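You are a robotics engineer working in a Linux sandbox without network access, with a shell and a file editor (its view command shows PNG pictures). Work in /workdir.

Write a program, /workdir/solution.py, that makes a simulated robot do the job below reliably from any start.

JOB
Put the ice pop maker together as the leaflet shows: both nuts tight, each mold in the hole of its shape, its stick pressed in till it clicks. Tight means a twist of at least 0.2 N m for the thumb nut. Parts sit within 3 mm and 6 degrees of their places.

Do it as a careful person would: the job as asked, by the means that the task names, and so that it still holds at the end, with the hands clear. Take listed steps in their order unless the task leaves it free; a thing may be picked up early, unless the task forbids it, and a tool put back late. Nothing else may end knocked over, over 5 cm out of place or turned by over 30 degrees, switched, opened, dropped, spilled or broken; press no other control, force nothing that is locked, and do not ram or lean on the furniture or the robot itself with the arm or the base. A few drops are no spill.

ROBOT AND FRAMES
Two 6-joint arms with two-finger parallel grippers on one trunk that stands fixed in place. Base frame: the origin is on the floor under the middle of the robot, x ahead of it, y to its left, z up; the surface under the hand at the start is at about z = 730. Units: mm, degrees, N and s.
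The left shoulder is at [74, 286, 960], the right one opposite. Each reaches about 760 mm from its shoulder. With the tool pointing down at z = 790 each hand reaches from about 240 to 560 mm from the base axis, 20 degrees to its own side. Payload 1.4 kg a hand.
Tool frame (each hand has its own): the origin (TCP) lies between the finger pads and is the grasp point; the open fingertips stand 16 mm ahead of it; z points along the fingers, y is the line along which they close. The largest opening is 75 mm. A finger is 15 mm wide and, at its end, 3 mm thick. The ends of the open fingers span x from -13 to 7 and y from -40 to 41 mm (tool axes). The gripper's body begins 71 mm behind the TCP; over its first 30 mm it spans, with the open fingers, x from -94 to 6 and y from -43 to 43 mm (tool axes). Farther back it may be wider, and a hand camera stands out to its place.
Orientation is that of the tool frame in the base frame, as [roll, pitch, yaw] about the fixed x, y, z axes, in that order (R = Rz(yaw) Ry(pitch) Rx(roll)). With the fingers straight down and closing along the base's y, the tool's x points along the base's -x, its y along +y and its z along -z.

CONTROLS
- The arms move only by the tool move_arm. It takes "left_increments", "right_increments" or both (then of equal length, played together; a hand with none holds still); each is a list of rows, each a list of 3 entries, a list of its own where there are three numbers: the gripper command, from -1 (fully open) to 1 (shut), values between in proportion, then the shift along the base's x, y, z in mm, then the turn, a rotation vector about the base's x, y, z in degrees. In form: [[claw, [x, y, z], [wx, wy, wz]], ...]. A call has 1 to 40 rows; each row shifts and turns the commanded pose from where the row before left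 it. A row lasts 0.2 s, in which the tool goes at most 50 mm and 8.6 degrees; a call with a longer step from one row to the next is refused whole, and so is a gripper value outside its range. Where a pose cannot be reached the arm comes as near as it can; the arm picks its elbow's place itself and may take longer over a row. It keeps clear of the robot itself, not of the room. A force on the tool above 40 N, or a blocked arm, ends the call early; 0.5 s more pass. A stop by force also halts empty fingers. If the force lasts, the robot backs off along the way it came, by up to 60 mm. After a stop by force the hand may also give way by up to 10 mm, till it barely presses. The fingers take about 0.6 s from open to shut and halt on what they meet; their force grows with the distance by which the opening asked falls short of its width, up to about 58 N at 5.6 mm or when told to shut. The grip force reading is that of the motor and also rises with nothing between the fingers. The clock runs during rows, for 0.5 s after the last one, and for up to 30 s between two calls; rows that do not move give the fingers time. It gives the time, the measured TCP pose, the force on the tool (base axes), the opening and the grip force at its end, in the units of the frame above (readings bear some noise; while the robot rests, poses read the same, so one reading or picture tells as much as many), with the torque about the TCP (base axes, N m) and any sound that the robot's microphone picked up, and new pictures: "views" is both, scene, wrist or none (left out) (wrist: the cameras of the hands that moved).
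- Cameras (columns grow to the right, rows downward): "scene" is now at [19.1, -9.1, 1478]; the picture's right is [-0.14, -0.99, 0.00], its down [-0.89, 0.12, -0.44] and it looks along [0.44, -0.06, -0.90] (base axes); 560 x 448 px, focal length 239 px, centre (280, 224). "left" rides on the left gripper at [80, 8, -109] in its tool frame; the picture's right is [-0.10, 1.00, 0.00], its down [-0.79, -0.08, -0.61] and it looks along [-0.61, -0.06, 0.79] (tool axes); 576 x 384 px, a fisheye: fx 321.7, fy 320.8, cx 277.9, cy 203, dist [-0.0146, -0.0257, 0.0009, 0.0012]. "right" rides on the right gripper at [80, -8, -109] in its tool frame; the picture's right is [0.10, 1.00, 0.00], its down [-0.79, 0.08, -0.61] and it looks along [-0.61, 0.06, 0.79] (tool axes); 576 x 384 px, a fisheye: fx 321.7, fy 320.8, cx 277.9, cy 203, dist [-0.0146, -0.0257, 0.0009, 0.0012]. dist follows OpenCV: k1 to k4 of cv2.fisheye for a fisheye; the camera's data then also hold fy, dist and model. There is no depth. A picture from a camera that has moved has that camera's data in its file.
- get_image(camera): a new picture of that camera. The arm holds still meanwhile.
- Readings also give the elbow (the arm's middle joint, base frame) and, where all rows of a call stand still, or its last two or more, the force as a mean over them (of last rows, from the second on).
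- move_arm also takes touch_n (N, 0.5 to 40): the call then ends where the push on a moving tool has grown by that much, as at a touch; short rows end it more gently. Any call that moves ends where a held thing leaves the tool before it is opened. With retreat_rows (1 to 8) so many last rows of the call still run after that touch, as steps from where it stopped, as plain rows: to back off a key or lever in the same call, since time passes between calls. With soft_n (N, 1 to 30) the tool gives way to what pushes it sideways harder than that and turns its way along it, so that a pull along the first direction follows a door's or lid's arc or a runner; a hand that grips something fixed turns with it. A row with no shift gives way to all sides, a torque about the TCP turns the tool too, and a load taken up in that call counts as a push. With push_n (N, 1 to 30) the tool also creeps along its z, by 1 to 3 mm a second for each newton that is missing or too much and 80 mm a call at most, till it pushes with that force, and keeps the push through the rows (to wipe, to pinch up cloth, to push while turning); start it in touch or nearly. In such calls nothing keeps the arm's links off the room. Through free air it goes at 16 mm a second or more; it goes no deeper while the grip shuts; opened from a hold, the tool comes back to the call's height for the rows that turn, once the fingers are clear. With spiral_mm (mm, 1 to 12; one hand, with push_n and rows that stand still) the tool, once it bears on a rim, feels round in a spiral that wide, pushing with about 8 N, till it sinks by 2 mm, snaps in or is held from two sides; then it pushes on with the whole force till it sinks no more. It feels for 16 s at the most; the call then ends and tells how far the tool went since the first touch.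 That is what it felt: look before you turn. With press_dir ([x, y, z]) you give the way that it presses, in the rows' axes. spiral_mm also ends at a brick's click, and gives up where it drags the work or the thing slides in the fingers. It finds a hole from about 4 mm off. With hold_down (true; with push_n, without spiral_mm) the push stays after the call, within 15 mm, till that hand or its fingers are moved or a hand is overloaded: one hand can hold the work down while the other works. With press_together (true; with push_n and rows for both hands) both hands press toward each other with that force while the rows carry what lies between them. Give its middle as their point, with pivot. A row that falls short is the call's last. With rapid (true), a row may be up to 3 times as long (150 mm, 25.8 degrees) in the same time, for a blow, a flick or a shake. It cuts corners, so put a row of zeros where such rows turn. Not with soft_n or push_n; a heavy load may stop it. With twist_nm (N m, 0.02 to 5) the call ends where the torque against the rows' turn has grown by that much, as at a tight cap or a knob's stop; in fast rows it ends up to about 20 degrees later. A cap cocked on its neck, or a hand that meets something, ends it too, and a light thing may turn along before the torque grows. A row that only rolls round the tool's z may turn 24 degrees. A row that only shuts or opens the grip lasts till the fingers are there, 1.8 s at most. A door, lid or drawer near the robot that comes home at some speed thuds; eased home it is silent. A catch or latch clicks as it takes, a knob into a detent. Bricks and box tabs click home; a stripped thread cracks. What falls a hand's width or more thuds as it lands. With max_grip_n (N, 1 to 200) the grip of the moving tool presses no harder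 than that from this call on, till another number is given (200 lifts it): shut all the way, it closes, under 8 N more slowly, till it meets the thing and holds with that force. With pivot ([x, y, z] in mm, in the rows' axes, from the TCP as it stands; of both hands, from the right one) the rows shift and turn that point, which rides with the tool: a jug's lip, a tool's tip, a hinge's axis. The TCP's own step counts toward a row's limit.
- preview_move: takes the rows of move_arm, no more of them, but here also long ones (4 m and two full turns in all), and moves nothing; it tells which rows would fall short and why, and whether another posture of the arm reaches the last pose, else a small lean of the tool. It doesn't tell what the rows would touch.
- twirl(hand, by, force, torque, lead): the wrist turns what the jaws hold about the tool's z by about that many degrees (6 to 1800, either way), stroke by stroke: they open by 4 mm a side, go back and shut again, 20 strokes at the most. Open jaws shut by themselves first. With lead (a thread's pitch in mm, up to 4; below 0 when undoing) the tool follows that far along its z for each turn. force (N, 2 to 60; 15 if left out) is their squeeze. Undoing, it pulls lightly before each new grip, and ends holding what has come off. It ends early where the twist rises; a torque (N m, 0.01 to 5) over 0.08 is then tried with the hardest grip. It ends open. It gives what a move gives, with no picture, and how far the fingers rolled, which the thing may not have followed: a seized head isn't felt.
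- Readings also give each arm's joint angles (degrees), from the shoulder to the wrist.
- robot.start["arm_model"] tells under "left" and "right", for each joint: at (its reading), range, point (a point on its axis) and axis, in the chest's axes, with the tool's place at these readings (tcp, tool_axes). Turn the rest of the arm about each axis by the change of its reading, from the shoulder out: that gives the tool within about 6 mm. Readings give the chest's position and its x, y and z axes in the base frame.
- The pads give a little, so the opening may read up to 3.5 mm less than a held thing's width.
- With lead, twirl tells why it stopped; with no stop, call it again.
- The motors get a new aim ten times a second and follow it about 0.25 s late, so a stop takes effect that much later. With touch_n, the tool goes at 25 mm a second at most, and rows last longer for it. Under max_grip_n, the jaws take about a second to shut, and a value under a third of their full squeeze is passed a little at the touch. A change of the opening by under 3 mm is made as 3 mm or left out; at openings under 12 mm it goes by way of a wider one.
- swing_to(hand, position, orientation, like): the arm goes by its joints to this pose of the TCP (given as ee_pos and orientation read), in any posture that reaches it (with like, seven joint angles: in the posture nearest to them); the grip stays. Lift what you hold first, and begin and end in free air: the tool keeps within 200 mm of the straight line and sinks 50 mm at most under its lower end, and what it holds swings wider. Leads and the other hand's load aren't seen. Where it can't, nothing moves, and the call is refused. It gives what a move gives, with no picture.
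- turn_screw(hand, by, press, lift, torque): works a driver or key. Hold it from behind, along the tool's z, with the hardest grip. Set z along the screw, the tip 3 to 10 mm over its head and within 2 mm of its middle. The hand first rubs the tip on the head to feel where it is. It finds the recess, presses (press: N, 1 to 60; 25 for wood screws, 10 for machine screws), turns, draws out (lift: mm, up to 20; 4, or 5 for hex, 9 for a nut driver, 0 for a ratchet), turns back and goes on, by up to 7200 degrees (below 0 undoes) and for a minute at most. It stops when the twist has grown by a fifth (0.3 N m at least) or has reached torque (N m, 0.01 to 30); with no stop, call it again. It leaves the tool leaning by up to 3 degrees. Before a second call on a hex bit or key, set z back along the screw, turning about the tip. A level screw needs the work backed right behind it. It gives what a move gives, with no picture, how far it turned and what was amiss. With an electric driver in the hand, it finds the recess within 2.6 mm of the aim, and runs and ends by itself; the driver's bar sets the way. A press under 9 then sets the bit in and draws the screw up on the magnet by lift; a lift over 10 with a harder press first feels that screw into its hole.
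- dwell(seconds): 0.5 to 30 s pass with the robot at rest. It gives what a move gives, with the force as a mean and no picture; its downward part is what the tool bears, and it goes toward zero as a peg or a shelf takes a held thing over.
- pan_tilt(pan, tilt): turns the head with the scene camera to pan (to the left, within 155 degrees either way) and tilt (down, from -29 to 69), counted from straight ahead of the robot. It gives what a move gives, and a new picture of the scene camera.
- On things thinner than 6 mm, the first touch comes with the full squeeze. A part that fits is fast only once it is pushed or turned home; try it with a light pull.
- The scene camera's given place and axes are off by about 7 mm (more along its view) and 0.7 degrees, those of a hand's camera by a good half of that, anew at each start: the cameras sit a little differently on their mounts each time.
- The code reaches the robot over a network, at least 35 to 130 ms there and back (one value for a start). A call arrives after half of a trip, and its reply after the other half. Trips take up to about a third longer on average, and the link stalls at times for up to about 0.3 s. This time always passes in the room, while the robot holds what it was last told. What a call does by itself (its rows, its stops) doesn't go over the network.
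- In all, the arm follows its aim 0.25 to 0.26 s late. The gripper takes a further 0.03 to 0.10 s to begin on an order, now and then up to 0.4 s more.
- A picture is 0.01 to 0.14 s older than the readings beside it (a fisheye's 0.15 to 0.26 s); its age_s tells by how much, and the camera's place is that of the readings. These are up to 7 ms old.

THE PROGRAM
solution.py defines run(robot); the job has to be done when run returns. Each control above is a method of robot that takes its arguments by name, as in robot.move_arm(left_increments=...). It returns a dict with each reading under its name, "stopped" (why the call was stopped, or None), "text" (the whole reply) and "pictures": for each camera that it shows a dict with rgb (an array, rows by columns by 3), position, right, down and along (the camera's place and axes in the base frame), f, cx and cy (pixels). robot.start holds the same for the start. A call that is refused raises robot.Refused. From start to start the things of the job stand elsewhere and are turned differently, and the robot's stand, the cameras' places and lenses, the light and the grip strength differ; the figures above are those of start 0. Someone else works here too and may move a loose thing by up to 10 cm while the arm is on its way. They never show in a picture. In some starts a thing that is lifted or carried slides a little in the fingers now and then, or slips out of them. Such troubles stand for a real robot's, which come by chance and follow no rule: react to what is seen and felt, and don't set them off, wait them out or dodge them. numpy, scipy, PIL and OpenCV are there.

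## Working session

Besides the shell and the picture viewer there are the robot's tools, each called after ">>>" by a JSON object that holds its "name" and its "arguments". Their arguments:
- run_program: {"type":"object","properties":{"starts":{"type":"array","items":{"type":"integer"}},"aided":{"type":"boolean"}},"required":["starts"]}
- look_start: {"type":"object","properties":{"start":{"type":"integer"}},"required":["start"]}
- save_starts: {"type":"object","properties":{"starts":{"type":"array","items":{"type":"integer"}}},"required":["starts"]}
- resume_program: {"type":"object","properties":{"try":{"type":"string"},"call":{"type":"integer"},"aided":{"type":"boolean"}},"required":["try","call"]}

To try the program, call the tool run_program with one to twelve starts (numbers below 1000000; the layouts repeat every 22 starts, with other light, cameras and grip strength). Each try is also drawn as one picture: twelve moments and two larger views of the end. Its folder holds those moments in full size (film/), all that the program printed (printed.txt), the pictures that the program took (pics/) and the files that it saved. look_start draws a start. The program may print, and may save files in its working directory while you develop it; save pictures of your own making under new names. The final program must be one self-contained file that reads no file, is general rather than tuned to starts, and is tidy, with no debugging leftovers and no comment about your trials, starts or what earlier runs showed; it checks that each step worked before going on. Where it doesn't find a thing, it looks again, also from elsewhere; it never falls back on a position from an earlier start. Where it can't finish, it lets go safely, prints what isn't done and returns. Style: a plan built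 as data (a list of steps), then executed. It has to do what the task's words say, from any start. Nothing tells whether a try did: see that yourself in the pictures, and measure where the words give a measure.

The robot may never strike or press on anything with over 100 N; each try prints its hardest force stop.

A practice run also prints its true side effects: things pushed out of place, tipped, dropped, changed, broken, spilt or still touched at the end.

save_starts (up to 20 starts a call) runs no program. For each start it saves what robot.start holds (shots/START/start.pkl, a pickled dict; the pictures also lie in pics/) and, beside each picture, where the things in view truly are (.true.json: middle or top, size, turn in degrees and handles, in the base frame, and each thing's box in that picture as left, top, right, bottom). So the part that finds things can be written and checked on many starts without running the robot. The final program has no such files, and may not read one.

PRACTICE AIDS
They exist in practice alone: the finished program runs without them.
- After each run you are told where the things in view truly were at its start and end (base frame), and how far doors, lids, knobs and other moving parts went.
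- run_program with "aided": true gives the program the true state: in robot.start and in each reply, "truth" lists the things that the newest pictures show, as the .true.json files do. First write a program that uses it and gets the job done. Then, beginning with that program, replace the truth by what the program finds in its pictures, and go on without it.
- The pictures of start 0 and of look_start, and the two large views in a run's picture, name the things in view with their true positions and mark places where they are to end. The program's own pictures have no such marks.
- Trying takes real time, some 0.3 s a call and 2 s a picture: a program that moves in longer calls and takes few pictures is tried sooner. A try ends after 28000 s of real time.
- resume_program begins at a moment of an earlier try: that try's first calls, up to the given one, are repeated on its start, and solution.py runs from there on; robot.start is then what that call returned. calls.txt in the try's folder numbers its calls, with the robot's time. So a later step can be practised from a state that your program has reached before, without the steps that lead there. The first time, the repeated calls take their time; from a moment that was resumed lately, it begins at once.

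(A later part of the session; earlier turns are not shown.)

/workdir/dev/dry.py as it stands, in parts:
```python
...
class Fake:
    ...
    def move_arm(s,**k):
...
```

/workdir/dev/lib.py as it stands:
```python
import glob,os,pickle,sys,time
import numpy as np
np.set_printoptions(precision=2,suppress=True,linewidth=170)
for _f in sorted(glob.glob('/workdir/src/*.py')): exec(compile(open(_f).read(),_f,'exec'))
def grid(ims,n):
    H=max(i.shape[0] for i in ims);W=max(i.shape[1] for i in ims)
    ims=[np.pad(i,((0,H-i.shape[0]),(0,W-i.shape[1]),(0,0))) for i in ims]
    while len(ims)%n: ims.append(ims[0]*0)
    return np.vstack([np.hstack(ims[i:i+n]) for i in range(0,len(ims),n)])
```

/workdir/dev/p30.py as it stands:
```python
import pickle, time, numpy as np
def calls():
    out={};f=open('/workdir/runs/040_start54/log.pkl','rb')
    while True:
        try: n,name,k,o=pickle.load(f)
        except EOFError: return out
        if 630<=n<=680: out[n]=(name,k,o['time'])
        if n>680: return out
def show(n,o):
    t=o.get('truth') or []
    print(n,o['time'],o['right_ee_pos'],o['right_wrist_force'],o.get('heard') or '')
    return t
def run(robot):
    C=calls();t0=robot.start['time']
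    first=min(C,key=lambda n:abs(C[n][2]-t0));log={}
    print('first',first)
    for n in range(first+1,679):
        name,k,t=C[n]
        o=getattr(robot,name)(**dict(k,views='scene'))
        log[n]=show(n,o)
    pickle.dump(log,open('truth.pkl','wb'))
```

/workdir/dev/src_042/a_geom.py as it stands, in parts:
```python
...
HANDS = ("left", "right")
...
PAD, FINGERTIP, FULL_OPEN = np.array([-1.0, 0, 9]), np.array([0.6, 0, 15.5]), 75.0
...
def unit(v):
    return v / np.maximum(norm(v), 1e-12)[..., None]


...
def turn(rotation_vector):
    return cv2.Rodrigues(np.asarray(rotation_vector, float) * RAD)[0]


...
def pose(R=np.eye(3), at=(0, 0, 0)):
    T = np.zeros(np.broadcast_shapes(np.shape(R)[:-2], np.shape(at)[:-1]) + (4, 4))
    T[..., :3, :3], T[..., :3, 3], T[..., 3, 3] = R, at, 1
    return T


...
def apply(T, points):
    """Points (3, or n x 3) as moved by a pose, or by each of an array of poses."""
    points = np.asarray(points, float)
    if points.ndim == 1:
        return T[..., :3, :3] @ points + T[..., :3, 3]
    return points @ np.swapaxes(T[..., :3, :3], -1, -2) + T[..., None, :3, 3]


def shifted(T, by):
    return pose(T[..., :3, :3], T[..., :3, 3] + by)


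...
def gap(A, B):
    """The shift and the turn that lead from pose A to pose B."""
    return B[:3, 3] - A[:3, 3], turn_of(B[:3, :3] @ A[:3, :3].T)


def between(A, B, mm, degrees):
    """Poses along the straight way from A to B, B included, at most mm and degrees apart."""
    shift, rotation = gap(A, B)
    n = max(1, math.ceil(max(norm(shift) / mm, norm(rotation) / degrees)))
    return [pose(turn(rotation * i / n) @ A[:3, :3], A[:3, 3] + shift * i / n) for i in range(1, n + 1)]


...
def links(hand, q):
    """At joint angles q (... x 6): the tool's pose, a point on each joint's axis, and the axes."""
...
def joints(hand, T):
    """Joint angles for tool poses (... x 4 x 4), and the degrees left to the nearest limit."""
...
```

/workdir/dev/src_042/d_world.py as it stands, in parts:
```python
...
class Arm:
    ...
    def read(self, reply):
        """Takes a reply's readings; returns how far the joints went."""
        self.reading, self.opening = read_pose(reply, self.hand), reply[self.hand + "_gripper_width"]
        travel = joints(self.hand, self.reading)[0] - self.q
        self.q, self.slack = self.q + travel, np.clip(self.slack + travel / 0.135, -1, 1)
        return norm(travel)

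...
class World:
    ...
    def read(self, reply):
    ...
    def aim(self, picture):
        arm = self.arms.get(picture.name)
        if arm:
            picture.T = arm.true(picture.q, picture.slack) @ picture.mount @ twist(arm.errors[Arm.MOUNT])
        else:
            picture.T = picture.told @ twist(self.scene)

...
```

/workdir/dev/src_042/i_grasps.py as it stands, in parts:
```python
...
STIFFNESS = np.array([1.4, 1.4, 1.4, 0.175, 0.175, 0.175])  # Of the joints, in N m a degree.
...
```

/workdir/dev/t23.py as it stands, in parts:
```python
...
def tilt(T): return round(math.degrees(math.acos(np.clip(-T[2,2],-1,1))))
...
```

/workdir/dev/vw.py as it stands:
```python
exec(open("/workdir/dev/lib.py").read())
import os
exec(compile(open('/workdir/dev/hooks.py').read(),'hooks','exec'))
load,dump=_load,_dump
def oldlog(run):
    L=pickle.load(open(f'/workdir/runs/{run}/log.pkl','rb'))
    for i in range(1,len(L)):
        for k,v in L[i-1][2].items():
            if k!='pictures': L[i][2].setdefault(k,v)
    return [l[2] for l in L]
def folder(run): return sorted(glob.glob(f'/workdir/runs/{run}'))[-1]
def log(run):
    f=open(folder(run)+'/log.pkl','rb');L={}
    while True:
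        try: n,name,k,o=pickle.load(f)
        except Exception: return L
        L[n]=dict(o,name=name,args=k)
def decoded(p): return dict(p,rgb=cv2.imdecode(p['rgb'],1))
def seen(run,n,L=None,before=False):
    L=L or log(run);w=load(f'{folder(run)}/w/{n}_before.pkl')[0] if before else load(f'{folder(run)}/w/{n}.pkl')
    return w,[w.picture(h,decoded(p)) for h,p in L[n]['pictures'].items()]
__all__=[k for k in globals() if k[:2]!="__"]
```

```bash
cd /workdir; python3 - <<'EOF'
import pickle
L=pickle.load(open('runs/043_start54/truth.pkl','rb'))
for n,t in L.items():
    print(n,' | '.join(f"{x['name'][:11]} {[int(c) for c in x['centre']]} {x['yaw']:.0f} t{x['tilt']}" for x in t if x['name'] in('mold plate','freezer base') or x['name'] in('round mold','flat mold') and x['centre'][0]>430))
EOF
```

```text
656 freezer bas [435, -63, 747] -89 t0 | mold plate [437, -63, 832] -88 t2 | round mold [481, -127, 797] -28 t2 | flat mold [477, 4, 797] -88 t2
657 freezer bas [435, -63, 747] -89 t0 | mold plate [437, -63, 832] -88 t2 | round mold [481, -127, 797] -28 t2 | flat mold [477, 4, 797] -88 t2
658 freezer bas [435, -63, 747] -89 t0 | mold plate [436, -63, 832] -88 t1 | round mold [480, -127, 797] -28 t1 | flat mold [477, 4, 797] -88 t1
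659 freezer bas [435, -63, 747] -89 t0 | mold plate [436, -63, 832] -88 t1 | round mold [480, -127, 797] -28 t1 | flat mold [477, 4, 797] -88 t1
660 freezer bas [435, -63, 747] -89 t0 | mold plate [437, -63, 832] -88 t1 | round mold [481, -127, 797] -28 t1 | flat mold [477, 4, 798] -89 t3
661 freezer bas [435, -63, 747] -89 t0 | mold plate [437, -63, 832] -88 t1 | round mold [481, -127, 797] -28 t1 | flat mold [477, 4, 798] -89 t3
662 freezer bas [435, -63, 747] -89 t0 | mold plate [437, -63, 832] -88 t2 | round mold [481, -127, 797] -28 t2 | flat mold [477, 4, 797] -89 t3
663 freezer bas [435, -63, 747] -89 t0 | mold plate [439, -63, 833] -88 t3 | round mold [482, -127, 797] -28 t3 | flat mold [478, 4, 797] -88 t3
664 freezer bas [435, -63, 747] -89 t0 | mold plate [439, -63, 833] -88 t3 | round mold [482, -127, 797] -28 t3 | flat mold [478, 4, 797] -88 t3
665 freezer bas [435, -63, 747] -89 t0 | mold plate [438, -63, 833] -88 t3 | round mold [482, -127, 797] -28 t3 | flat mold [478, 4, 797] -88 t3
666 freezer bas [435, -63, 747] -89 t0 | mold plate [438, -63, 833] -88 t3 | round mold [482, -127, 797] -28 t3 | flat mold [478, 4, 796] -88 t3
667 freezer bas [435, -63, 747] -89 t0 | mold plate [439, -63, 833] -88 t3 | round mold [482, -127, 796] -28 t3 | flat mold [478, 4, 796] -88 t3
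668 freezer bas [435, -63, 747] -89 t0 | mold plate [439, -63, 833] -88 t3 | round mold [482, -127, 796] -28 t3 | flat mold [478, 4, 796] -88 t3
669 freezer bas [435, -63, 747] -89 t0 | mold plate [439, -63, 833] -88 t3 | round mold [482, -127, 796] -28 t3 | flat mold [479, 4, 796] -88 t3
670 freezer bas [435, -63, 747] -89 t0 | mold plate [440, -63, 833] -88 t4 | round mold [482, -127, 796] -28 t4 | flat mold [479, 4, 796] -88 t4
671 freezer bas [435, -63, 747] -89 t0 | mold plate [439, -63, 833] -88 t3 | round mold [482, -127, 796] -28 t3 | flat mold [478, 4, 796] -88 t3
672 freezer bas [435, -63, 747] -89 t0 | mold plate [439, -63, 833] -88 t3 | round mold [482, -127, 796] -28 t3 | flat mold [478, 4, 796] -88 t3
673 freezer bas [435, -63, 747] -89 t0 | mold plate [438, -63, 833] -88 t3 | round mold [482, -127, 796] -28 t3 | flat mold [478, 4, 796] -88 t3
674 freezer bas [435, -63, 747] -89 t0 | mold plate [438, -63, 833] -88 t3 | round mold [482, -127, 797] -28 t3 | flat mold [478, 4, 797] -88 t3
675 freezer bas [435, -63, 747] -89 t0 | mold plate [438, -63, 832] -88 t2 | round mold [481, -127, 797] -28 t2 | flat mold [478, 4, 797] -88 t3
676 freezer bas [435, -63, 747] -89 t0 | mold plate [435, -63, 831] -88 t0 | round mold [479, -128, 797] -25 t0 | flat mold [476, 4, 798] -88 t1
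677 freezer bas [435, -63, 747] -89 t0 | mold plate [435, -63, 831] -88 t0 | round mold [479, -128, 797] -25 t0 | flat mold [476, 4, 797] -88 t0
678 freezer bas [435, -63, 747] -89 t0 | mold plate [435, -63, 831] -88 t0 | round mold [479, -128, 797] -25 t0 | flat mold [476, 4, 797] -88 t0
```

```bash
cd /workdir; cat > dev/p31.py <<'EOF'
import pickle, time, numpy as np
def calls():
    out={};f=open('/workdir/runs/040_start54/log.pkl','rb')
    while True:
        try: n,name,k,o=pickle.load(f)
        except EOFError: return out
        if 630<=n<=680: out[n]=(name,k,o['time'])
        if n>680: return out
def show(n,o):
    t=o.get('truth') or []
    far=[x for x in t if x['name']=='round mold' and x['centre'][0]>430]
    print(n,o['time'],o['right_wrist_force'],o.get('heard') or '',o['stopped'] or '',[x['tilt'] for x in t if x['name']=='mold plate'],[(x['centre'],x['yaw'],x['tilt']) for x in far])
    return far and abs(far[0]['centre'][2]-797)<6
def rows(d,w,n): return [[1,(np.array(d)/n).tolist(),(np.array(w)/n).tolist()]]*n
def run(robot):
    C=calls()
    for n in range(656,675):
        name,k,t=C[n]
        o=getattr(robot,name)(**dict(k,views='scene' if n==674 else 'none'))
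    show(0,o)
    for i in range(24):
        s=(.8,.5,1.0)[i%3];out=(12,25)[i//3%2]
        d=np.array([-74.3,-49.4,-81.5])*s+(out,0,0);w=np.array([-14.9,17.9,-.5])*s
        down=rows(d,w,6)+rows((0,0,0),(0,0,0),1);up=rows(-d,-w,4)+rows((-10,0,0),(0,0,0),1)+rows((10,0,0),(0,0,0),1)
        o=robot.move_arm(right_increments=(down+up)*2+down,views='scene')
        if not show(i,o) or o['stopped']: break
        o=robot.move_arm(right_increments=up)
EOF
cp dev/p31.py solution.py
```

```text
(no output)
```

>>> {"name": "resume_program", "arguments": {"try": "040_start54", "call": 655, "aided": true}}

```text
start 54: the program ran to its end; ended at 1533 s after 67 calls; force stops 0; side effects: pop stick flat is still touched; picture: runs/044_start54/film.png
truly, at the start (base frame, mm): freezer base middle [440.0, -65.0, 747.0], turned -90.0 degrees; end stand middle [390.0, -450.0, 782.0], turned -90.0 degrees; end stand middle [485.0, -450.0, 782.0], turned -90.0 degrees; mold plate middle [390.0, 310.0, 761.0], turned 0.0 degrees; round mold middle [300.0, 200.0, 782.0], turned 0.0 degrees; round mold middle [300.0, 138.0, 782.0], turned 0.0 degrees; square mold middle [390.0, 200.0, 782.0], turned 0.0 degrees; square mold middle [390.0, 138.0, 782.0], turned 0.0 degrees; flat mold middle [480.0, 200.0, 782.0], turned 0.0 degrees; flat mold middle [480.0, 138.0, 782.0], turned 0.0 degrees; thumb nut middle [260.0, -410.0, 747.0], turned 58.0 degrees; thumb nut middle [324.0, -456.0, 747.0], turned 147.0 degrees; round pop stick middle [390.0, -280.0, 800.0], turned -90.0 degrees; round pop stick middle [315.0, -355.0, 800.0], turned -90.0 degrees; square pop stick middle [467.0, -402.0, 760.0], turned -32.0 degrees; square pop stick middle [315.0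, -280.0, 800.0], turned -90.0 degrees
truly, at the end (base frame, mm): freezer base middle [435.0, -63.0, 747.0], turned -89.0 degrees; mold plate middle [443.0, -63.0, 834.0], turned -88.0 degrees; round mold middle [396.0, 2.0, 805.0], turned -59.0 degrees; round mold middle [483.0, -127.0, 796.0], turned -27.0 degrees; square mold middle [397.0, -64.0, 805.0], turned 1.0 degrees; square mold middle [482.0, -61.0, 796.0], turned 2.0 degrees; flat mold middle [482.0, 5.0, 796.0], turned -89.0 degrees; flat mold middle [399.0, -130.0, 805.0], turned -88.0 degrees; thumb nut middle [447.0, -181.0, 837.0], turned -98.0 degrees; thumb nut middle [441.0, 55.0, 837.0], turned 108.0 degrees; round pop stick middle [487.0, -127.0, 832.0], turned 94.0 degrees; square pop stick middle [486.0, -61.0, 832.0], turned -87.0 degrees; flat pop stick middle [483.0, 5.0, 833.0], turned 90.0 degrees; ice pop maker leaflet middle [676.0, -49.0, 863.0], turned -91.0 degrees; mold board middle [390.0, 245.0, 740.0], turned -90.0 degrees; stick board middle [390.0, -370.0, 765.0], turned -90.0 degrees
0 1317.1 [-2.5, -2.6, 4.4]   [4] [([482.0, -127.0, 796.0], -28.0, 4)]
0 1324.3 [2.0, 0.1, 18.0]   [5] [([483.0, -127.0, 796.0], -28.0, 5)]
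1 1333.3 [-2.3, -2.0, 11.6]   [5] [([483.0, -127.0, 796.0], -28.0, 5)]
2 1342.3 [0.6, -0.8, 22.4]   [5] [([483.0, -127.0, 796.0], -28.0, 5)]
3 1351.3 [0.4, 0.0, 16.7]   [6] [([483.0, -127.0, 796.0], -28.0, 5)]
4 1360.2 [-2.1, -0.9, 10.6]   [6] [([483.0, -127.0, 796.0], -28.0, 5)]
5 1369.2 [3.6, 0.3, 20.9]   [6] [([483.0, -127.0, 796.0], -28.0, 5)]
6 1378.2 [1.7, 0.8, 17.8]   [4] [([482.0, -127.0, 796.0], -28.0, 4)]
7 1387.2 [1.4, -0.1, 12.4]   [4] [([482.0, -127.0, 796.0], -28.0, 4)]
8 1396.3 [1.3, -1.1, 20.8]   [4] [([482.0, -127.0, 796.0], -28.0, 4)]
9 1405.3 [-0.4, -2.1, 16.1]   [6] [([483.0, -127.0, 796.0], -28.0, 5)]
10 1414.2 [-1.3, -1.8, 10.4]   [6] [([483.0, -127.0, 796.0], -27.0, 5)]
11 1423.3 [0.3, -1.9, 20.3]   [6] [([483.0, -127.0, 796.0], -27.0, 6)]
12 1432.3 [1.2, -0.5, 18.3]   [4] [([482.0, -127.0, 796.0], -27.0, 4)]
13 1441.3 [0.1, -2.0, 11.1]   [4] [([482.0, -127.0, 796.0], -27.0, 4)]
14 1450.3 [0.8, -1.4, 20.4]   [5] [([482.0, -127.0, 796.0], -27.0, 5)]
15 1459.2 [-0.6, -0.8, 16.6]   [6] [([483.0, -127.0, 796.0], -27.0, 6)]
16 1468.2 [-1.9, -1.7, 10.4]   [6] [([483.0, -127.0, 796.0], -27.0, 6)]
17 1477.3 [1.4, -0.1, 19.1]   [7] [([483.0, -127.0, 796.0], -27.0, 6)]
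18 1486.3 [1.8, 0.2, 18.7]   [5] [([482.0, -127.0, 796.0], -27.0, 5)]
19 1495.2 [2.1, 0.3, 13.1]   [5] [([482.0, -127.0, 796.0], -27.0, 5)]
20 1504.2 [1.5, -2.2, 21.9]   [5] [([482.0, -127.0, 796.0], -27.0, 5)]
21 1513.2 [0.0, -1.1, 16.5]   [7] [([483.0, -127.0, 796.0], -27.0, 6)]
22 1522.2 [-3.0, -2.8, 11.3]   [7] [([483.0, -127.0, 796.0], -27.0, 6)]
23 1531.2 [-1.3, -2.2, 20.1]   [7] [([483.0, -127.0, 796.0], -27.0, 6)]
```

```bash
cd /workdir; cp dev/clean_042.py solution.py
```

```text
(no output)
```

```bash
cd /workdir; cat > dev/p32.py <<'EOF'
import pickle, time, numpy as np
def calls():
    out={};f=open('/workdir/runs/040_start54/log.pkl','rb')
    while True:
        try: n,name,k,o=pickle.load(f)
        except EOFError: return out
        if 630<=n<=690: out[n]=(name,k,o['time'],o)
        if n>690: return out
def show(n,o):
    t=o.get('truth') or []
    far=[x for x in t if x['name']=='round mold' and x['centre'][0]>430]
    print(n,o['time'],o['right_ee_pos'],o['right_wrist_force'],o.get('heard') or '',o['stopped'] or '',[x['tilt'] for x in t if x['name']=='mold plate'],[(x['centre'],x['yaw'],x['tilt']) for x in far])
def run(robot):
    C=calls()
    for n in range(656,682):
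        name,k,t,old=C[n]
        o=getattr(robot,name)(**dict(k,views='scene' if n in (678,680) else 'none'))
        if n>670: show(n,o)
EOF
cp dev/p32.py solution.py; cd dev; python3 - <<'EOF'
from vw import *
L=log('040_start54')
for n in range(620,700):
    o=L[n]
    if o['pictures'] or o.get('heard'):
        print(n,o.get('heard') or '',[(x['name'],x['centre'],x['tilt']) for x in o.get('truth') or [] if x['name'] in('round mold','round pop stick') and x['centre'][0]>430],[x['tilt'] for x in o.get('truth') or [] if x['name']=='mold plate'])
EOF
```

```text
620  [('round mold', [479.0, -127.0, 797.0], 0), ('round pop stick', [479.0, -127.0, 834.0], 0)] [0]
622  [('round mold', [479.0, -127.0, 797.0], 0), ('round pop stick', [479.0, -127.0, 834.0], 0)] [0]
632  [('round mold', [479.0, -127.0, 797.0], 0), ('round pop stick', [479.0, -127.0, 834.0], 0)] [0]
634  [('round mold', [479.0, -127.0, 797.0], 0), ('round pop stick', [479.0, -127.0, 834.0], 0)] [0]
640  [('round mold', [479.0, -127.0, 797.0], 0), ('round pop stick', [479.0, -127.0, 834.0], 0)] [0]
659  [('round mold', [481.0, -127.0, 797.0], 2), ('round pop stick', [482.0, -127.0, 834.0], 2)] [2]
673 snap [('round mold', [482.0, -127.0, 796.0], 3), ('round pop stick', [484.0, -127.0, 833.0], 3)] [3]
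678  [('round mold', [546.0, -193.0, 751.0], 84), ('round pop stick', [552.0, -157.0, 755.0], 84)] [4]
680  [('round mold', [546.0, -193.0, 751.0], 84), ('round pop stick', [552.0, -157.0, 755.0], 84)] [4]
689  [('round mold', [546.0, -193.0, 751.0], 84), ('round pop stick', [552.0, -157.0, 755.0], 84)] [4]
692  [('round mold', [546.0, -193.0, 751.0], 84), ('round pop stick', [552.0, -157.0, 755.0], 84)] [4]
694  [('round mold', [546.0, -193.0, 751.0], 84), ('round pop stick', [516.0, -197.0, 930.0], 34), ('round pop stick', [552.0, -157.0, 755.0], 84)] [4]
696  [('round mold', [546.0, -193.0, 751.0], 84)] [4]
698  [('round mold', [546.0, -193.0, 751.0], 84), ('round pop stick', [465.0, -269.0, 919.0], 65), ('round pop stick', [552.0, -157.0, 755.0], 84)] [4]
```

```bash
cd /workdir; cp dev/clean_042.py solution.py; cd dev; python3 - <<'EOF'
from vw import *
L=log('040_start54')
for n in range(668,682):
    o=L[n]
    print(n,o['time'],o.get('heard') or '',' | '.join(f"{x['name'][:11]} {[int(c) for c in x['centre']]} {x['yaw']:.0f} t{x['tilt']}" for x in o['truth'] if x['name'] in('mold plate','freezer base') or x['name'] in('round mold','flat mold','flat pop stick') and x['centre'][0]>430 and x['centre'][1]>-250))
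EOF
```

```text
668 1308.4  freezer bas [435, -63, 747] -89 t0 | mold plate [439, -63, 833] -88 t3 | round mold [482, -127, 796] -28 t3 | flat mold [479, 4, 796] -88 t3
669 1309.8  freezer bas [435, -63, 747] -89 t0 | mold plate [439, -63, 833] -88 t3 | round mold [482, -127, 796] -28 t3 | flat mold [479, 4, 796] -88 t3
670 1311.2  freezer bas [435, -63, 747] -89 t0 | mold plate [439, -63, 833] -88 t4 | round mold [482, -127, 796] -28 t4 | flat mold [479, 4, 796] -88 t4
671 1312.6  freezer bas [435, -63, 747] -89 t0 | mold plate [440, -63, 833] -88 t4 | round mold [482, -127, 796] -28 t4 | flat mold [479, 4, 796] -88 t4
672 1314.0  freezer bas [435, -63, 747] -89 t0 | mold plate [440, -63, 833] -88 t4 | round mold [482, -127, 796] -28 t4 | flat mold [479, 4, 796] -88 t4
673 1315.2 snap freezer bas [435, -63, 747] -89 t0 | mold plate [439, -63, 833] -88 t3 | round mold [482, -127, 796] -28 t3 | flat mold [478, 4, 796] -88 t3
674 1317.3  freezer bas [435, -63, 747] -89 t0 | mold plate [438, -63, 833] -88 t3 | round mold [482, -127, 797] -28 t3 | flat mold [478, 4, 797] -88 t3
675 1318.9  freezer bas [436, -64, 747] -88 t0 | mold plate [437, -59, 839] -87 t4 | round mold [540, -110, 827] -79 t147 | flat mold [477, 8, 803] -88 t1
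676 1320.1  freezer bas [436, -64, 747] -88 t0 | mold plate [438, -59, 839] -87 t4 | round mold [546, -193, 751] 14 t84 | flat mold [478, 7, 801] -88 t4
677 1322.5  freezer bas [436, -64, 747] -88 t0 | mold plate [437, -59, 839] -87 t4 | round mold [546, -193, 751] 14 t84 | flat mold [478, 7, 801] -88 t4
678 1323.3  freezer bas [436, -64, 747] -88 t0 | mold plate [437, -59, 839] -87 t4 | round mold [546, -193, 751] 14 t84 | flat mold [478, 7, 801] -88 t4
679 1329.6  freezer bas [436, -64, 747] -88 t0 | mold plate [437, -59, 839] -87 t4 | round mold [546, -193, 751] 14 t84 | flat mold [478, 7, 801] -88 t4
680 1330.4  freezer bas [436, -64, 747] -88 t0 | mold plate [437, -59, 839] -87 t4 | round mold [546, -193, 751] 14 t84 | flat mold [478, 7, 801] -88 t4
681 1332.2  freezer bas [436, -64, 747] -88 t0 | mold plate [437, -59, 839] -87 t4 | round mold [546, -193, 751] 14 t84 | flat mold [478, 7, 801] -88 t4
```

```bash
cd /workdir/dev; cat > t121.py <<'EOF'
# plate rocking by step: calls with tilt 0,1,2,3,4+ (signed: + toward far side)
from vw import *
import re,glob
tot=collections.defaultdict(collections.Counter)
for d in sorted(glob.glob(f'../runs/{sys.argv[1]}*')):
    if not os.path.exists(d+'/log.pkl'): continue
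    f=open(d+'/log.pkl','rb');tilt={}
    while True:
        try: n,name,k,o=pickle.load(f)
        except Exception: break
        t={x['name']:x for x in o.get('truth') or []}
        if 'mold plate' in t and 'freezer base' in t: tilt[n]=int(t['mold plate']['tilt']*np.sign(t['mold plate']['centre'][0]-t['freezer base']['centre'][0]+.01))
    steps=[(int(m[1]),m[2]) for m in re.finditer(r'== \[(\d+)\] \S+ \S+ (.*) #',open(d+'/out.txt').read())]
    line=[]
    for (a,s),(b,_) in zip(steps,steps[1:]):
        if s.startswith('plug'):
            v=[tilt[n] for n in range(a,b) if n in tilt]
            tot[s].update(np.clip(v,-4,4).tolist());line.append(f'{s[5]}{s.split()[2][0]} {min(v+[0])}..{max(v+[0])}/{sum(abs(x)>=2 for x in v)}')
    print(d[-8:],' '.join(line))
for s,c in tot.items(): print(s,[c[k] for k in range(-4,5)])
EOF
grep -n "^import\|^from" vw.py | head; sed -i 's/^import re,glob/import re,glob,pickle/' t121.py; python3 t121.py 041; python3 t121.py 040
```

```text
2:import os
_start46 fr 0..0/0 fs 0..0/0 ff 0..1/0 nr 0..0/0 ns 0..0/0 nf 0..0/0
_start50 fr 0..0/0 fs 0..0/0 ff 0..0/0 nr 0..0/0 ns 0..0/0 nf 0..0/0
_start51 fr 0..0/0 fr 0..0/0 fr 0..0/0 fr 0..0/0 fr 0..0/0 fr 0..2/1 fr 0..0/0 fr 0..0/0 fr 0..0/0 fr 0..0/0 fr 0..0/0 fr 0..0/0 fr 0..0/0 fr 0..0/0 fr -1..2/1 fs 0..1/0 ff 0..0/0 nr 0..0/0 ns 0..0/0 nf 0..0/0
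_start59 fr 0..0/0 fs 0..0/0 ff -1..2/2 nr 0..0/0 ns 0..0/0 nf 0..0/0
_start61 fr 0..0/0 fs 0..0/0 ff 0..0/0 nr 0..0/0 ns 0..0/0 nf 0..0/0
_start62 fr 0..0/0 fs 0..0/0 ff 0..1/0 nr 0..0/0 ns 0..0/0 nf 0..1/0
_start63 fr 0..1/0 fs 0..1/0 ff 0..1/0 nr 0..0/0 ns 0..0/0 nf 0..0/0
_start64 fr 0..0/0 fs 0..0/0 ff 0..0/0 nr 0..0/0 ns 0..0/0 nf -1..0/0
_start65 fr 0..5/2 fs 0..0/0 ff 0..4/23 nr 0..0/0 ns 0..0/0 nf 0..0/0
_start78 fr 0..5/5 fs 0..5/5 ff 0..6/30 nr 0..6/9 ns 0..0/0 nf 0..0/0
_start89 fr 0..0/0 fs 0..1/0 ff 0..4/5 nr 0..0/0 ns 0..0/0 nf 0..0/0
_start91 fr 0..0/0 fs 0..0/0 ff 0..0/0 nr 0..0/0 ns 0..0/0 nf 0..0/0
plug far round stick [0, 0, 0, 1, 820, 7, 3, 0, 6]
plug far square stick [0, 0, 0, 0, 619, 4, 0, 0, 5]
plug far flat stick [0, 0, 0, 5, 690, 15, 9, 6, 45]
plug near round stick [0, 0, 0, 0, 793, 1, 0, 0, 9]
plug near square stick [0, 0, 0, 0, 760, 0, 0, 0, 0]
plug near flat stick [0, 0, 0, 1, 856, 6, 0, 0, 0]
_start44 fr 0..0/0 fs 0..0/0 ff 0..1/0 nr 0..0/0 ns 0..0/0 nf 0..0/0
_start48 fr 0..3/1 fs 0..2/1 ff 0..0/0 nr 0..0/0 ns 0..0/0 nf -1..0/0
_start49 fr 0..0/0 fs 0..2/2 ff 0..1/0 nr 0..0/0 ns 0..0/0 nf 0..0/0
_start53 fr 0..2/1 fs 0..0/0 ff 0..1/0 nr 0..0/0 ns 0..0/0 nf -1..0/0
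_start54 fr 0..0/0 fs 0..0/0 ff 0..4/20 nr 0..4/68 nr 0..4/11 fr 0..0/0 ns 0..0/0 nf 0..0/0 nr 0..0/0
_start55 fr 0..3/3 fs 0..3/6 ff 0..1/0 nr 0..0/0 ns 0..0/0 nf 0..0/0
_start57 fr 0..0/0 fs 0..0/0 ff 0..1/0 nr 0..0/0 ns 0..0/0 nf -1..1/0
_start58 fr 0..4/3 fs 0..5/3 ff 0..6/25 nr 0..0/0 ns 0..0/0 nf 0..0/0
_start60 fr 0..0/0 fs 0..0/0 ff 0..1/0 nr 0..0/0 ns 0..0/0 ns 0..0/0 nf 0..0/0 ns 0..0/0
_start62 fr 0..1/0 fs 0..3/3 ff 0..3/2 ff 0..0/0 nr 0..0/0 ns 0..0/0 nf -1..0/0 ff 0..0/0 ff 0..0/0 ff 0..0/0 ff 0..2/1 ff 0..0/0 ff 0..1/0 ff 0..1/0 ff 0..0/0 ff 0..1/0 ff 0..0/0 ff 0..1/0 ff 0..0/0
_start65 
_start78 
plug far round stick [0, 0, 0, 0, 531, 10, 2, 4, 2]
plug far square stick [0, 0, 0, 0, 531, 4, 5, 8, 2]
plug far flat stick [0, 0, 0, 0, 908, 47, 8, 16, 24]
plug near round stick [0, 0, 0, 0, 641, 0, 0, 0, 79]
plug near square stick [0, 0, 0, 0, 635, 0, 0, 0, 0]
plug near flat stick [0, 0, 0, 35, 637, 1, 0, 0, 0]
```

```bash
cd /workdir; grep -n -A22 "^def straining" src/a_geom.py; grep -n -A12 "^def yielding" src/*.py; cat dev/build.py; grep -n "drive ->\|pressing ->\|wedge_on\|== .*plug far" runs/041_start78/out.txt runs/041_start65/out.txt runs/040_start58/out.txt | cut -c6-140 | head -60
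```

```text
src/i_grasps.py:107:def yielding(hand, poses, force):
src/i_grasps.py-108-    """The cost of pushing with a force at each of some poses, by how far the joints give; infinite if too far."""
src/i_grasps.py-109-    strained = straining(hand, poses, force)
src/i_grasps.py-110-    return np.where(joints(hand, links(hand, strained)[0])[1] > 3, norm(strained - joints(hand, poses)[0]) / 15, np.inf)
src/i_grasps.py-111-
src/i_grasps.py-112-
src/i_grasps.py-113-def best_of(costs, poses, count):
src/i_grasps.py-114-    """The cheapest few of some grasps that are not much alike."""
src/i_grasps.py-115-    costs, chosen = costs.copy(), []
src/i_grasps.py-116-    while len(chosen) < count and np.isfinite(costs.min()):
src/i_grasps.py-117-        chosen.append(costs.argmin())
src/i_grasps.py-118-        costs[norm((poses - poses[chosen[-1]])[:, :3].reshape(-1, 12) / np.tile((1, 1, 1, 50), 3)) < 0.6] += 0.7
src/i_grasps.py-119-        costs[chosen[-1]] = np.inf
import glob,sys
src='\n\n'.join(open(f).read() for f in sorted(glob.glob('/workdir/src/*.py')))
if len(sys.argv)>1: src+='\n\n'+open('/workdir/dev/hooks.py').read()+'\n\n'+open(sys.argv[1]).read()
open('/workdir/solution.py','w').write(src)
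041_start78/out.txt:117:== [572] t=1094.0 cpu=78 plug far round stick #0
041_start78/out.txt:124:  [606] pressing -> right t11 w27.0
041_start78/out.txt:126:  [620] drive -> round stick depth 14 force 21 clicked True
041_start78/out.txt:128:== [622] t=1172.2 cpu=88 plug far square stick #0
041_start78/out.txt:136:  [659] pressing -> right t11 w27.0
041_start78/out.txt:138:  [672] drive -> square stick depth 17 force 25 clicked True
041_start78/out.txt:140:== [674] t=1258.0 cpu=93 plug far flat stick #0
041_start78/out.txt:145:  [717] drive -> flat stick depth 34 force 24 clicked False
041_start78/out.txt:148:  [734] drive -> flat stick depth 17 force 22 clicked True
041_start78/out.txt:152:  [738] pressing -> left t18 w3.0
041_start78/out.txt:153:  [752] drive -> plate depth 14 force 22 clicked False
041_start78/out.txt:165:  [803] pressing -> right t20 w27.0
041_start78/out.txt:167:  [819] drive -> round stick depth 16 force 21 clicked True
041_start78/out.txt:176:  [853] pressing -> right t15 w27.0
041_start78/out.txt:178:  [868] drive -> square stick depth 16 force 21 clicked True
041_start78/out.txt:195:  [942] drive -> flat stick depth 33 force 20 clicked False
041_start78/out.txt:197:  [957] drive -> flat stick depth 14 force 20 clicked True
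041_start65/out.txt:122:== [534] t=1150.0 cpu=127 plug far round stick #0
041_start65/out.txt:130:  [572] pressing -> right t10 w27.0
041_start65/out.txt:132:  [587] drive -> round stick depth 18 force 25 clicked True
041_start65/out.txt:134:== [589] t=1258.0 cpu=141 plug far square stick #0
041_start65/out.txt:141:  [616] pressing -> right t11 w27.0
041_start65/out.txt:143:  [630] drive -> square stick depth 18 force 21 clicked True
041_start65/out.txt:145:== [632] t=1331.6 cpu=147 plug far flat stick #0
041_start65/out.txt:150:  [670] drive -> flat stick depth 35 force 16 clicked False
041_start65/out.txt:152:  [686] drive -> flat stick depth 14 force 18 clicked True
041_start65/out.txt:167:  [745] pressing -> right t15 w27.0
041_start65/out.txt:169:  [760] drive -> round stick depth 17 force 21 clicked True
041_start65/out.txt:178:  [792] pressing -> right t16 w27.0
041_start65/out.txt:180:  [804] drive -> square stick depth 16 force 17 clicked True
041_start65/out.txt:196:  [883] drive -> flat stick depth 34 force 16 clicked False
041_start65/out.txt:198:  [897] drive -> flat stick depth 13 force 18 clicked True
040_start58/out.txt:155:== [629] t=1325.8 cpu=245 plug far round stick #0
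040_start58/out.txt:162:  [663] pressing -> right t20 w27.0
040_start58/out.txt:164:  [674] drive -> round stick depth 17 force 17 clicked True
040_start58/out.txt:166:== [676] t=1415.0 cpu=259 plug far square stick #0
040_start58/out.txt:173:  [703] pressing -> left t21 w27.0
040_start58/out.txt:175:  [714] drive -> square stick depth 15 force 17 clicked True
040_start58/out.txt:177:== [716] t=1506.3 cpu=282 plug far flat stick #0
040_start58/out.txt:186:  [768] drive -> flat stick depth 35 force 20 clicked False
040_start58/out.txt:187:  [788] drive -> flat stick depth 17 force 24 clicked False
040_start58/out.txt:190:  [792] pressing -> left t16 w27.0
040_start58/out.txt:192:  [805] drive -> flat stick depth 20 force 17 clicked True
040_start58/out.txt:206:  [852] pressing -> left t15 w27.0
040_start58/out.txt:208:  [867] drive -> round stick depth 16 force 25 clicked True
040_start58/out.txt:222:  [915] pressing -> left t16 w27.0
040_start58/out.txt:224:  [933] drive -> square stick depth 16 force 25 clicked True
040_start58/out.txt:236:  [991] drive -> flat stick depth 33 force 12 clicked False
040_start58/out.txt:238:  [1003] drive -> flat stick depth 16 force 12 clicked True
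```

```bash
cd /workdir; grep -n -B3 -A10 "def straining" src/*.py | cut -d- -f3- | cut -c1-130; cd dev; cat > t122.py <<'EOF'
from vw import *
L=log(sys.argv[1]);a,b=map(int,sys.argv[2].split('-'))
for n in range(a,b+1):
    o=L[n];k=o['args'];t={x['name']:x for x in o['truth']}
    for h in HANDS:
        r=k.get(h+'_increments')
        if r: print(n,h[0],'d',np.sum([x[1] for x in r],0).round(1),'->',o[h+'_ee_pos'],np.round(o[h+'_orientation']),'F',o[h+'_wrist_force'],o.get('heard') or '','tilt',t.get('mold plate',{}).get('tilt'))
EOF
python3 t122.py 041_start78 608-621; python3 t122.py 041_start78 696-736;
```

```text
    return np.where(room > BRUSHING, costs + 6 * ramp(room, 1, BRUSHING), np.inf)


src/i_grasps.py:100:def straining(hand, aims, force):
    """The joint angles to aim at for the fingertips, blocked at some poses, to push with a force."""
    q = joints(hand, aims)[0]
    T, points, axes = links(hand, q)
    return q + np.cross(axes, apply(T, FINGERTIP)[..., None, :] - points) @ force / 1000 / STIFFNESS


def yielding(hand, poses, force):
    """The cost of pushing with a force at each of some poses, by how far the joints give; infinite if too far."""
    strained = straining(hand, poses, force)
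    return np.where(joints(hand, links(hand, strained)[0])[1] > 3, norm(strained - joints(hand, poses)[0]) / 15, np.inf)
608 r d [0. 0. 0.] -> [473.8, -226.4, 918.6] [ 179.    7. -177.] F [-1.1, 0.1, -1.4]  tilt 0
609 r d [  2.1  -1.7 -25.5] -> [475.8, -227.1, 895.3] [ 179.    6. -177.] F [-0.6, 0.0, -0.5]  tilt 0
610 r d [ 2.6  0.3 -4.8] -> [477.8, -227.7, 888.7] [ 179.    7. -177.] F [-1.2, 1.0, -0.9]  tilt 0
611 r d [  3.2   2.  -26.8] -> [482.3, -226.3, 863.0] [ 179.    7. -177.] F [-0.3, -0.2, 1.0]  tilt 0
612 r d [0.1 1.6 4.1] -> [481.8, -226.0, 863.8] [ 179.    6. -177.] F [0.4, -0.1, -0.3]  tilt 0
613 r d [0.6 1.1 2.8] -> [481.5, -225.1, 864.4] [ 179.    6. -177.] F [-4.0, -1.5, -0.8]  tilt 0
614 r d [ 0.  0. -4.] -> [483.2, -224.7, 864.4] [ 179.    7. -176.] F [1.1, -0.6, -0.2]  tilt 0
615 r d [-14.3  -2.3 -21. ] -> [483.3, -224.7, 861.3] [ 179.    7. -176.] F [2.6, -0.6, 8.9]  tilt 1
616 r d [-0.2 -0.  -3.1] -> [484.9, -224.8, 860.8] [ 179.    7. -176.] F [2.0, -0.6, 8.9]  tilt 2
617 r d [-15.2  -2.5 -16.3] -> [486.7, -224.5, 859.1] [ 179.    8. -176.] F [1.7, -0.8, 13.7]  tilt 5
618 r d [-13.3  -2.2 -13.8] -> [485.8, -224.9, 858.4] [ 179.    8. -176.] F [3.5, -0.8, 18.4]  tilt 5
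619 r d [-10.9  -1.8  -9.8] -> [484.1, -225.6, 856.3] [ 180.    7. -176.] F [2.3, -0.5, 21.8] snap tilt 5
620 r d [53.9  8.8 55.9] -> [488.8, -224.5, 858.9] [ 179.    8. -176.] F [-0.1, -0.1, 2.8]  tilt 5
621 r d [-9.5  0.5 58.6] -> [473.1, -224.7, 908.9] [ 179.    7. -176.] F [1.9, -0.8, 0.8]  tilt 0
696 r d [ 0.5 -1.2 -3.5] -> [474.1, -102.3, 913.4] [177.  30. -88.] F [4.5, 2.0, 1.0]  tilt 0
697 r d [0. 0. 0.] -> [474.2, -102.6, 913.1] [177.  30. -88.] F [1.9, -0.9, 0.0]  tilt 0
698 r d [-1.5  2.6 -4.4] -> [473.4, -101.2, 909.0] [178.  29. -88.] F [0.1, -0.7, -0.1]  tilt 0
699 r d [ 0.1 -0.7  0.4] -> [473.2, -101.7, 909.2] [177.  30. -87.] F [-0.3, -0.7, 0.4]  tilt 0
700 r d [ 0.  0. -4.] -> [473.4, -101.1, 907.7] [178.  30. -87.] F [-0.5, -1.0, 0.6]  tilt 0
701 r d [-4.8 -2.8 -8.8] -> [471.9, -101.9, 905.6] [177.  30. -87.] F [0.8, 0.6, 3.7]  tilt 0
702 r d [-5.  -2.9 -9.2] -> [471.5, -101.9, 904.4] [177.  30. -87.] F [1.3, -0.5, 4.4]  tilt 0
703 r d [-5.2 -2.9 -8. ] -> [471.1, -102.4, 903.6] [177.  30. -87.] F [0.5, 0.2, 6.7]  tilt 0
704 r d [-5.3 -3.  -7.4] -> [471.0, -102.7, 899.6] [177.  29. -88.] F [0.2, 0.8, 5.5]  tilt 0
705 r d [-0.3 -0.1 -4. ] -> [471.3, -102.6, 897.0] [177.  29. -87.] F [1.5, 0.8, 7.9]  tilt 0
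706 r d [-0.2 -0.1 -2.6] -> [471.3, -102.7, 896.7] [177.  29. -87.] F [1.5, 0.2, 9.7]  tilt 1
707 r d [-5.5 -3.1 -6.7] -> [471.5, -102.9, 896.1] [177.  29. -87.] F [-0.9, -0.7, 9.5]  tilt 1
708 r d [-5.6 -3.1 -6.7] -> [471.4, -102.9, 894.8] [177.  29. -87.] F [0.0, 0.3, 12.0]  tilt 2
709 r d [-5.8 -3.2 -7.2] -> [471.2, -103.2, 894.4] [177.  29. -87.] F [-0.5, 0.1, 13.2]  tilt 2
710 r d [-5.8 -3.2 -6.1] -> [472.4, -103.3, 892.7] [177.  29. -87.] F [0.7, 0.1, 15.3]  tilt 4
711 r d [-6.1 -3.3 -7.1] -> [472.1, -103.6, 892.2] [177.  29. -87.] F [2.2, 0.2, 18.6]  tilt 4
712 r d [-6.  -3.3 -5.7] -> [471.9, -103.9, 891.3] [177.  29. -87.] F [1.5, 0.0, 18.6]  tilt 5
713 r d [-6.2 -3.4 -5.8] -> [470.6, -104.6, 889.7] [177.  29. -87.] F [2.9, 0.4, 20.9]  tilt 5
714 r d [-6.4 -3.5 -6.3] -> [470.9, -104.4, 889.0] [177.  29. -87.] F [2.7, -0.2, 24.1]  tilt 6
715 r d [-6.3 -3.5 -5.1] -> [471.8, -104.5, 876.2] [176.  28. -88.] F [4.2, 1.5, 21.0]  tilt 6
716 r d [ 3.5  2.4 -8.1] -> [471.4, -104.5, 870.9] [177.  28. -88.] F [3.2, -0.9, 23.6]  tilt 6
717 r d [71.  38.9 70.6] -> [476.4, -100.9, 874.8] [178.  30. -87.] F [-3.9, -1.7, -0.1]  tilt 5
718 r d [0. 0. 0.] -> [476.7, -101.7, 875.1] [178.  30. -87.] F [-1.7, 1.0, 0.5]  tilt 5
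719 r d [7.8 0.4 1. ] -> [482.6, -101.2, 878.9] [171.  30. -91.] F [-2.4, -1.5, 0.5]  tilt 4
720 r d [ 2.  -0.1 -3.4] -> [484.5, -101.4, 876.8] [171.  30. -91.] F [-0.9, -0.6, 1.2]  tilt 5
721 r d [0.7 0.5 2. ] -> [484.4, -101.3, 876.7] [171.  30. -92.] F [-1.4, -1.3, 1.4]  tilt 5
722 r d [-0. -0. -4.] -> [484.5, -101.4, 876.1] [171.  30. -92.] F [1.3, 0.7, 3.4]  tilt 5
723 r d [-4.  -2.7 -7.8] -> [484.0, -101.4, 875.5] [171.  30. -91.] F [1.0, -0.1, 5.3]  tilt 5
724 r d [-4.2 -2.7 -7.6] -> [483.6, -101.0, 875.2] [171.  30. -91.] F [0.1, -0.3, 5.6]  tilt 5
725 r d [-4.3 -2.8 -7.1] -> [483.6, -101.0, 875.0] [171.  30. -92.] F [-1.3, -0.7, 8.4]  tilt 5
726 r d [-4.4 -2.8 -6.9] -> [483.3, -101.4, 874.7] [171.  30. -92.] F [-0.4, -0.4, 10.6]  tilt 5
727 r d [-4.5 -2.9 -6.8] -> [483.3, -101.8, 874.4] [171.  30. -92.] F [-0.3, -0.8, 12.0]  tilt 6
728 r d [-4.6 -3.  -6.6] -> [483.2, -102.0, 874.1] [171.  30. -92.] F [0.7, 0.2, 13.7]  tilt 6
729 r d [-4.7 -3.  -6.5] -> [482.5, -102.4, 873.6] [171.  30. -92.] F [1.7, 0.5, 16.1]  tilt 6
730 r d [-4.8 -3.1 -6.5] -> [482.1, -102.5, 873.3] [171.  30. -92.] F [0.8, -0.4, 17.1]  tilt 6
731 r d [-4.9 -3.1 -6.1] -> [481.4, -103.0, 872.4] [171.  30. -92.] F [1.3, -0.5, 19.1]  tilt 6
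732 r d [-5.1 -3.2 -6.5] -> [480.3, -103.3, 871.2] [170.  29. -92.] F [2.2, -0.9, 22.3]  tilt 6
733 r d [-5.3 -3.2 -6.6] -> [479.7, -103.8, 864.8] [170.  29. -93.] F [2.1, 0.1, 21.3] snap tilt 6
734 r d [50.9 32.5 67.1] -> [484.2, -100.6, 867.9] [171.  30. -92.] F [-0.1, -0.9, 3.8]  tilt 6
735 r d [0.  0.  1.8] -> [484.2, -100.7, 868.0] [171.  30. -92.] F [1.2, 0.1, 3.5]  tilt 6
736 r d [0. 0. 0.] -> [485.9, -101.4, 863.2] [171.  30. -92.] F [-0.2, -0.2, 0.3]  tilt 6
```

```bash
cd /workdir; cat > dev/x33.py <<'EOF'
def run(robot):
    f=open('/workdir/runs/040_start54/log.pkl','rb');C={}
    while True:
        n,name,k,o=_pickle.load(f)
        if n>=640: C[n]=(k,o)
        if n>=656: break
    h='right'
    rd=lambda o:pose(Rotation.from_euler('xyz',o[h+'_orientation'],degrees=True).as_matrix(),np.array(o[h+'_ee_pos']))
    start=rd(C[641][1]);aim=start.copy()
    for n in range(642,656):
        for c,d,w in C[n][0][h+'_increments']: aim=pose(turn(w)@aim[:3,:3],aim[:3,3]+d)
    S=dict(aim=aim)
    def go(T,tag,mm=12,deg=3,**k):
        A=[S['aim']]+between(S['aim'],T,mm,deg);A+=A[-1:]*2
        o=robot.move_arm(right_increments=[[1,gap(a,b)[0].tolist(),gap(a,b)[1].tolist()] for a,b in zip(A,A[1:])],**k)
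        S['aim']=T if not o['stopped'] else rd(o)
        t={x['name']:x for x in o.get('truth') or []}.get('mold plate',{})
        print(tag,o[h+'_ee_pos'],np.round(o[h+'_orientation']),o[h+'_wrist_force'],o.get('heard') or '',o['stopped'] or '',t.get('centre'),t.get('tilt'))
        return o
    def strain(T,force,point):
        q=joints(h,T)[0];P,points,axes=links(h,q)
        return links(h,q+np.cross(axes,apply(P,FINGERTIP)+point-points)@force/1000/STIFFNESS)[0]
    z=rd(robot.start)[2,3]+4
    for i,(lean,low) in enumerate(((.18,0),(.3,0),(.42,0),(.18,70),(.3,70),(.1,70))):
        base=shifted(start,(z-start[2,3])*Z)
        go(shifted(base,-8*X),'-- level',20,5,views='scene' if i==0 else 'none')
        o=go(base,f'lean {lean} low {low}')
        for F in (5,10,15): o=go(strain(shifted(base,-4*Z),F*unit(-lean*X-Z),-low*Z),f'  {F}')
        z=min(z,o[h+'_ee_pos'][2]+4)
EOF
python3 dev/build.py /workdir/dev/x33.py
```

```text
(no output)
```

>>> {"name": "resume_program", "arguments": {"try": "040_start54", "call": 655, "aided": true}}

```text
start 54: the program ran to its end; ended at 1340 s after 30 calls; force stops 0; side effects: pop stick flat is still touched; picture: runs/045_start54/film.png
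truly, at the start (base frame, mm): freezer base middle [440.0, -65.0, 747.0], turned -90.0 degrees; end stand middle [390.0, -450.0, 782.0], turned -90.0 degrees; end stand middle [485.0, -450.0, 782.0], turned -90.0 degrees; mold plate middle [390.0, 310.0, 761.0], turned 0.0 degrees; round mold middle [300.0, 200.0, 782.0], turned 0.0 degrees; round mold middle [300.0, 138.0, 782.0], turned 0.0 degrees; square mold middle [390.0, 200.0, 782.0], turned 0.0 degrees; square mold middle [390.0, 138.0, 782.0], turned 0.0 degrees; flat mold middle [480.0, 200.0, 782.0], turned 0.0 degrees; flat mold middle [480.0, 138.0, 782.0], turned 0.0 degrees; thumb nut middle [260.0, -410.0, 747.0], turned 58.0 degrees; thumb nut middle [324.0, -456.0, 747.0], turned 147.0 degrees; round pop stick middle [390.0, -280.0, 800.0], turned -90.0 degrees; round pop stick middle [315.0, -355.0, 800.0], turned -90.0 degrees; square pop stick middle [467.0, -402.0, 760.0], turned -32.0 degrees; square pop stick middle [315.0, -280.0, 800.0], turned -90.0 degrees
truly, at the end (base frame, mm): freezer base middle [435.0, -63.0, 747.0], turned -89.0 degrees; mold plate middle [435.0, -63.0, 832.0], turned -88.0 degrees; round mold middle [391.0, 2.0, 798.0], turned -58.0 degrees; round mold middle [480.0, -127.0, 797.0], turned -28.0 degrees; square mold middle [392.0, -64.0, 798.0], turned 1.0 degrees; square mold middle [478.0, -62.0, 797.0], turned 2.0 degrees; flat mold middle [476.0, 4.0, 797.0], turned -88.0 degrees; flat mold middle [394.0, -131.0, 798.0], turned -88.0 degrees; thumb nut middle [439.0, -181.0, 835.0], turned -98.0 degrees; thumb nut middle [433.0, 55.0, 835.0], turned 107.0 degrees; round pop stick middle [480.0, -127.0, 834.0], turned 92.0 degrees; square pop stick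 middle [478.0, -62.0, 834.0], turned -87.0 degrees; flat pop stick middle [476.0, 5.0, 861.0], turned 91.0 degrees; ice pop maker leaflet middle [676.0, -49.0, 863.0], turned -91.0 degrees; mold board middle [390.0, 245.0, 740.0], turned -90.0 degrees; stick board middle [390.0, -370.0, 765.0], turned -90.0 degrees
437.0, -63.0, 832.0] 1
  10 [475.6, 11.6, 897.6] [-176.   30.  -86.] [0.3, -0.3, 11.4]   [437.0, -63.0, 832.0] 1
  15 [474.4, 11.1, 896.2] [-176.   30.  -86.] [2.0, -0.2, 15.8]   [437.0, -63.0, 832.0] 1
-- level [476.2, 11.8, 901.3] [-175.   31.  -85.] [2.8, 0.0, 3.0]   [436.0, -63.0, 832.0] 1
lean 0.3 low 0 [476.9, 11.4, 901.0] [-175.   30.  -85.] [-2.9, -2.0, 1.4]   [435.0, -63.0, 832.0] 1
  5 [476.6, 12.2, 899.2] [-176.   30.  -85.] [0.5, -1.7, 6.2]   [436.0, -63.0, 832.0] 1
  10 [474.5, 12.0, 897.7] [-176.   30.  -86.] [3.0, 0.2, 12.3]   [436.0, -63.0, 832.0] 1
  15 [472.6, 11.9, 896.6] [-176.   30.  -86.] [1.9, -1.8, 15.7]   [436.0, -63.0, 832.0] 1
-- level [474.7, 11.6, 901.3] [-174.   31.  -84.] [1.8, 0.1, 3.8]   [435.0, -63.0, 832.0] 0
lean 0.42 low 0 [476.7, 11.1, 901.3] [-175.   30.  -85.] [-3.1, -1.1, 2.1]   [435.0, -63.0, 831.0] 0
  5 [475.4, 12.5, 899.4] [-175.   30.  -85.] [0.4, 0.2, 8.2]   [436.0, -63.0, 832.0] 1
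  10 [472.9, 12.1, 897.9] [-176.   30.  -85.] [2.7, 0.2, 13.0]   [435.0, -63.0, 832.0] 1
  15 [471.3, 12.5, 896.3] [-176.   30.  -85.] [3.5, 0.1, 16.4]   [435.0, -63.0, 832.0] 1
-- level [474.4, 11.6, 901.5] [-174.   31.  -84.] [1.5, 0.3, 3.4]   [435.0, -63.0, 831.0] 0
lean 0.18 low 70 [476.5, 11.1, 901.1] [-175.   30.  -85.] [-3.1, -2.7, 1.7]   [435.0, -63.0, 831.0] 0
  5 [475.6, 12.2, 899.5] [-175.   30.  -85.] [3.4, 1.1, 9.3]   [435.0, -63.0, 832.0] 1
  10 [473.6, 11.7, 897.8] [-176.   30.  -85.] [1.1, -0.6, 11.3]   [435.0, -63.0, 832.0] 1
  15 [472.3, 11.5, 896.1] [-176.   30.  -86.] [2.6, 0.0, 17.8]   [435.0, -63.0, 832.0] 0
-- level [474.3, 11.9, 901.3] [-174.   31.  -85.] [0.8, -1.5, 1.1]   [435.0, -63.0, 831.0] 0
lean 0.3 low 70 [476.4, 11.1, 901.1] [-175.   30.  -85.] [-3.2, -1.2, 0.2]   [435.0, -63.0, 831.0] 0
  5 [475.1, 12.9, 899.1] [-175.   30.  -85.] [1.5, -0.2, 8.5]   [435.0, -63.0, 832.0] 0
  10 [473.1, 12.1, 897.8] [-176.   30.  -86.] [2.4, 0.3, 12.1]   [435.0, -63.0, 832.0] 0
  15 [471.0, 12.1, 895.0] [-177.   30.  -86.] [3.1, 0.9, 16.3]   [435.0, -63.0, 832.0] 0
-- level [473.8, 12.0, 901.3] [-174.   31.  -85.] [0.7, -1.3, 0.6]   [435.0, -63.0, 831.0] 0
lean 0.1 low 70 [476.2, 12.1, 900.9] [-175.   30.  -85.] [-2.8, -1.7, 1.0]   [435.0, -63.0, 831.0] 0
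  5 [476.0, 11.5, 899.4] [-175.   30.  -85.] [0.8, 0.3, 8.6]   [435.0, -63.0, 831.0] 0
  10 [474.7, 11.8, 897.8] [-176.   30.  -86.] [1.6, -0.4, 11.7]   [435.0, -63.0, 832.0] 0
  15 [473.6, 11.1, 896.1] [-176.   30.  -86.] [0.6, 0.3, 16.5]   [435.0, -63.0, 832.0] 1
```

```bash
cd /workdir; cp dev/clean_042.py solution.py
```

```text
(no output)
```

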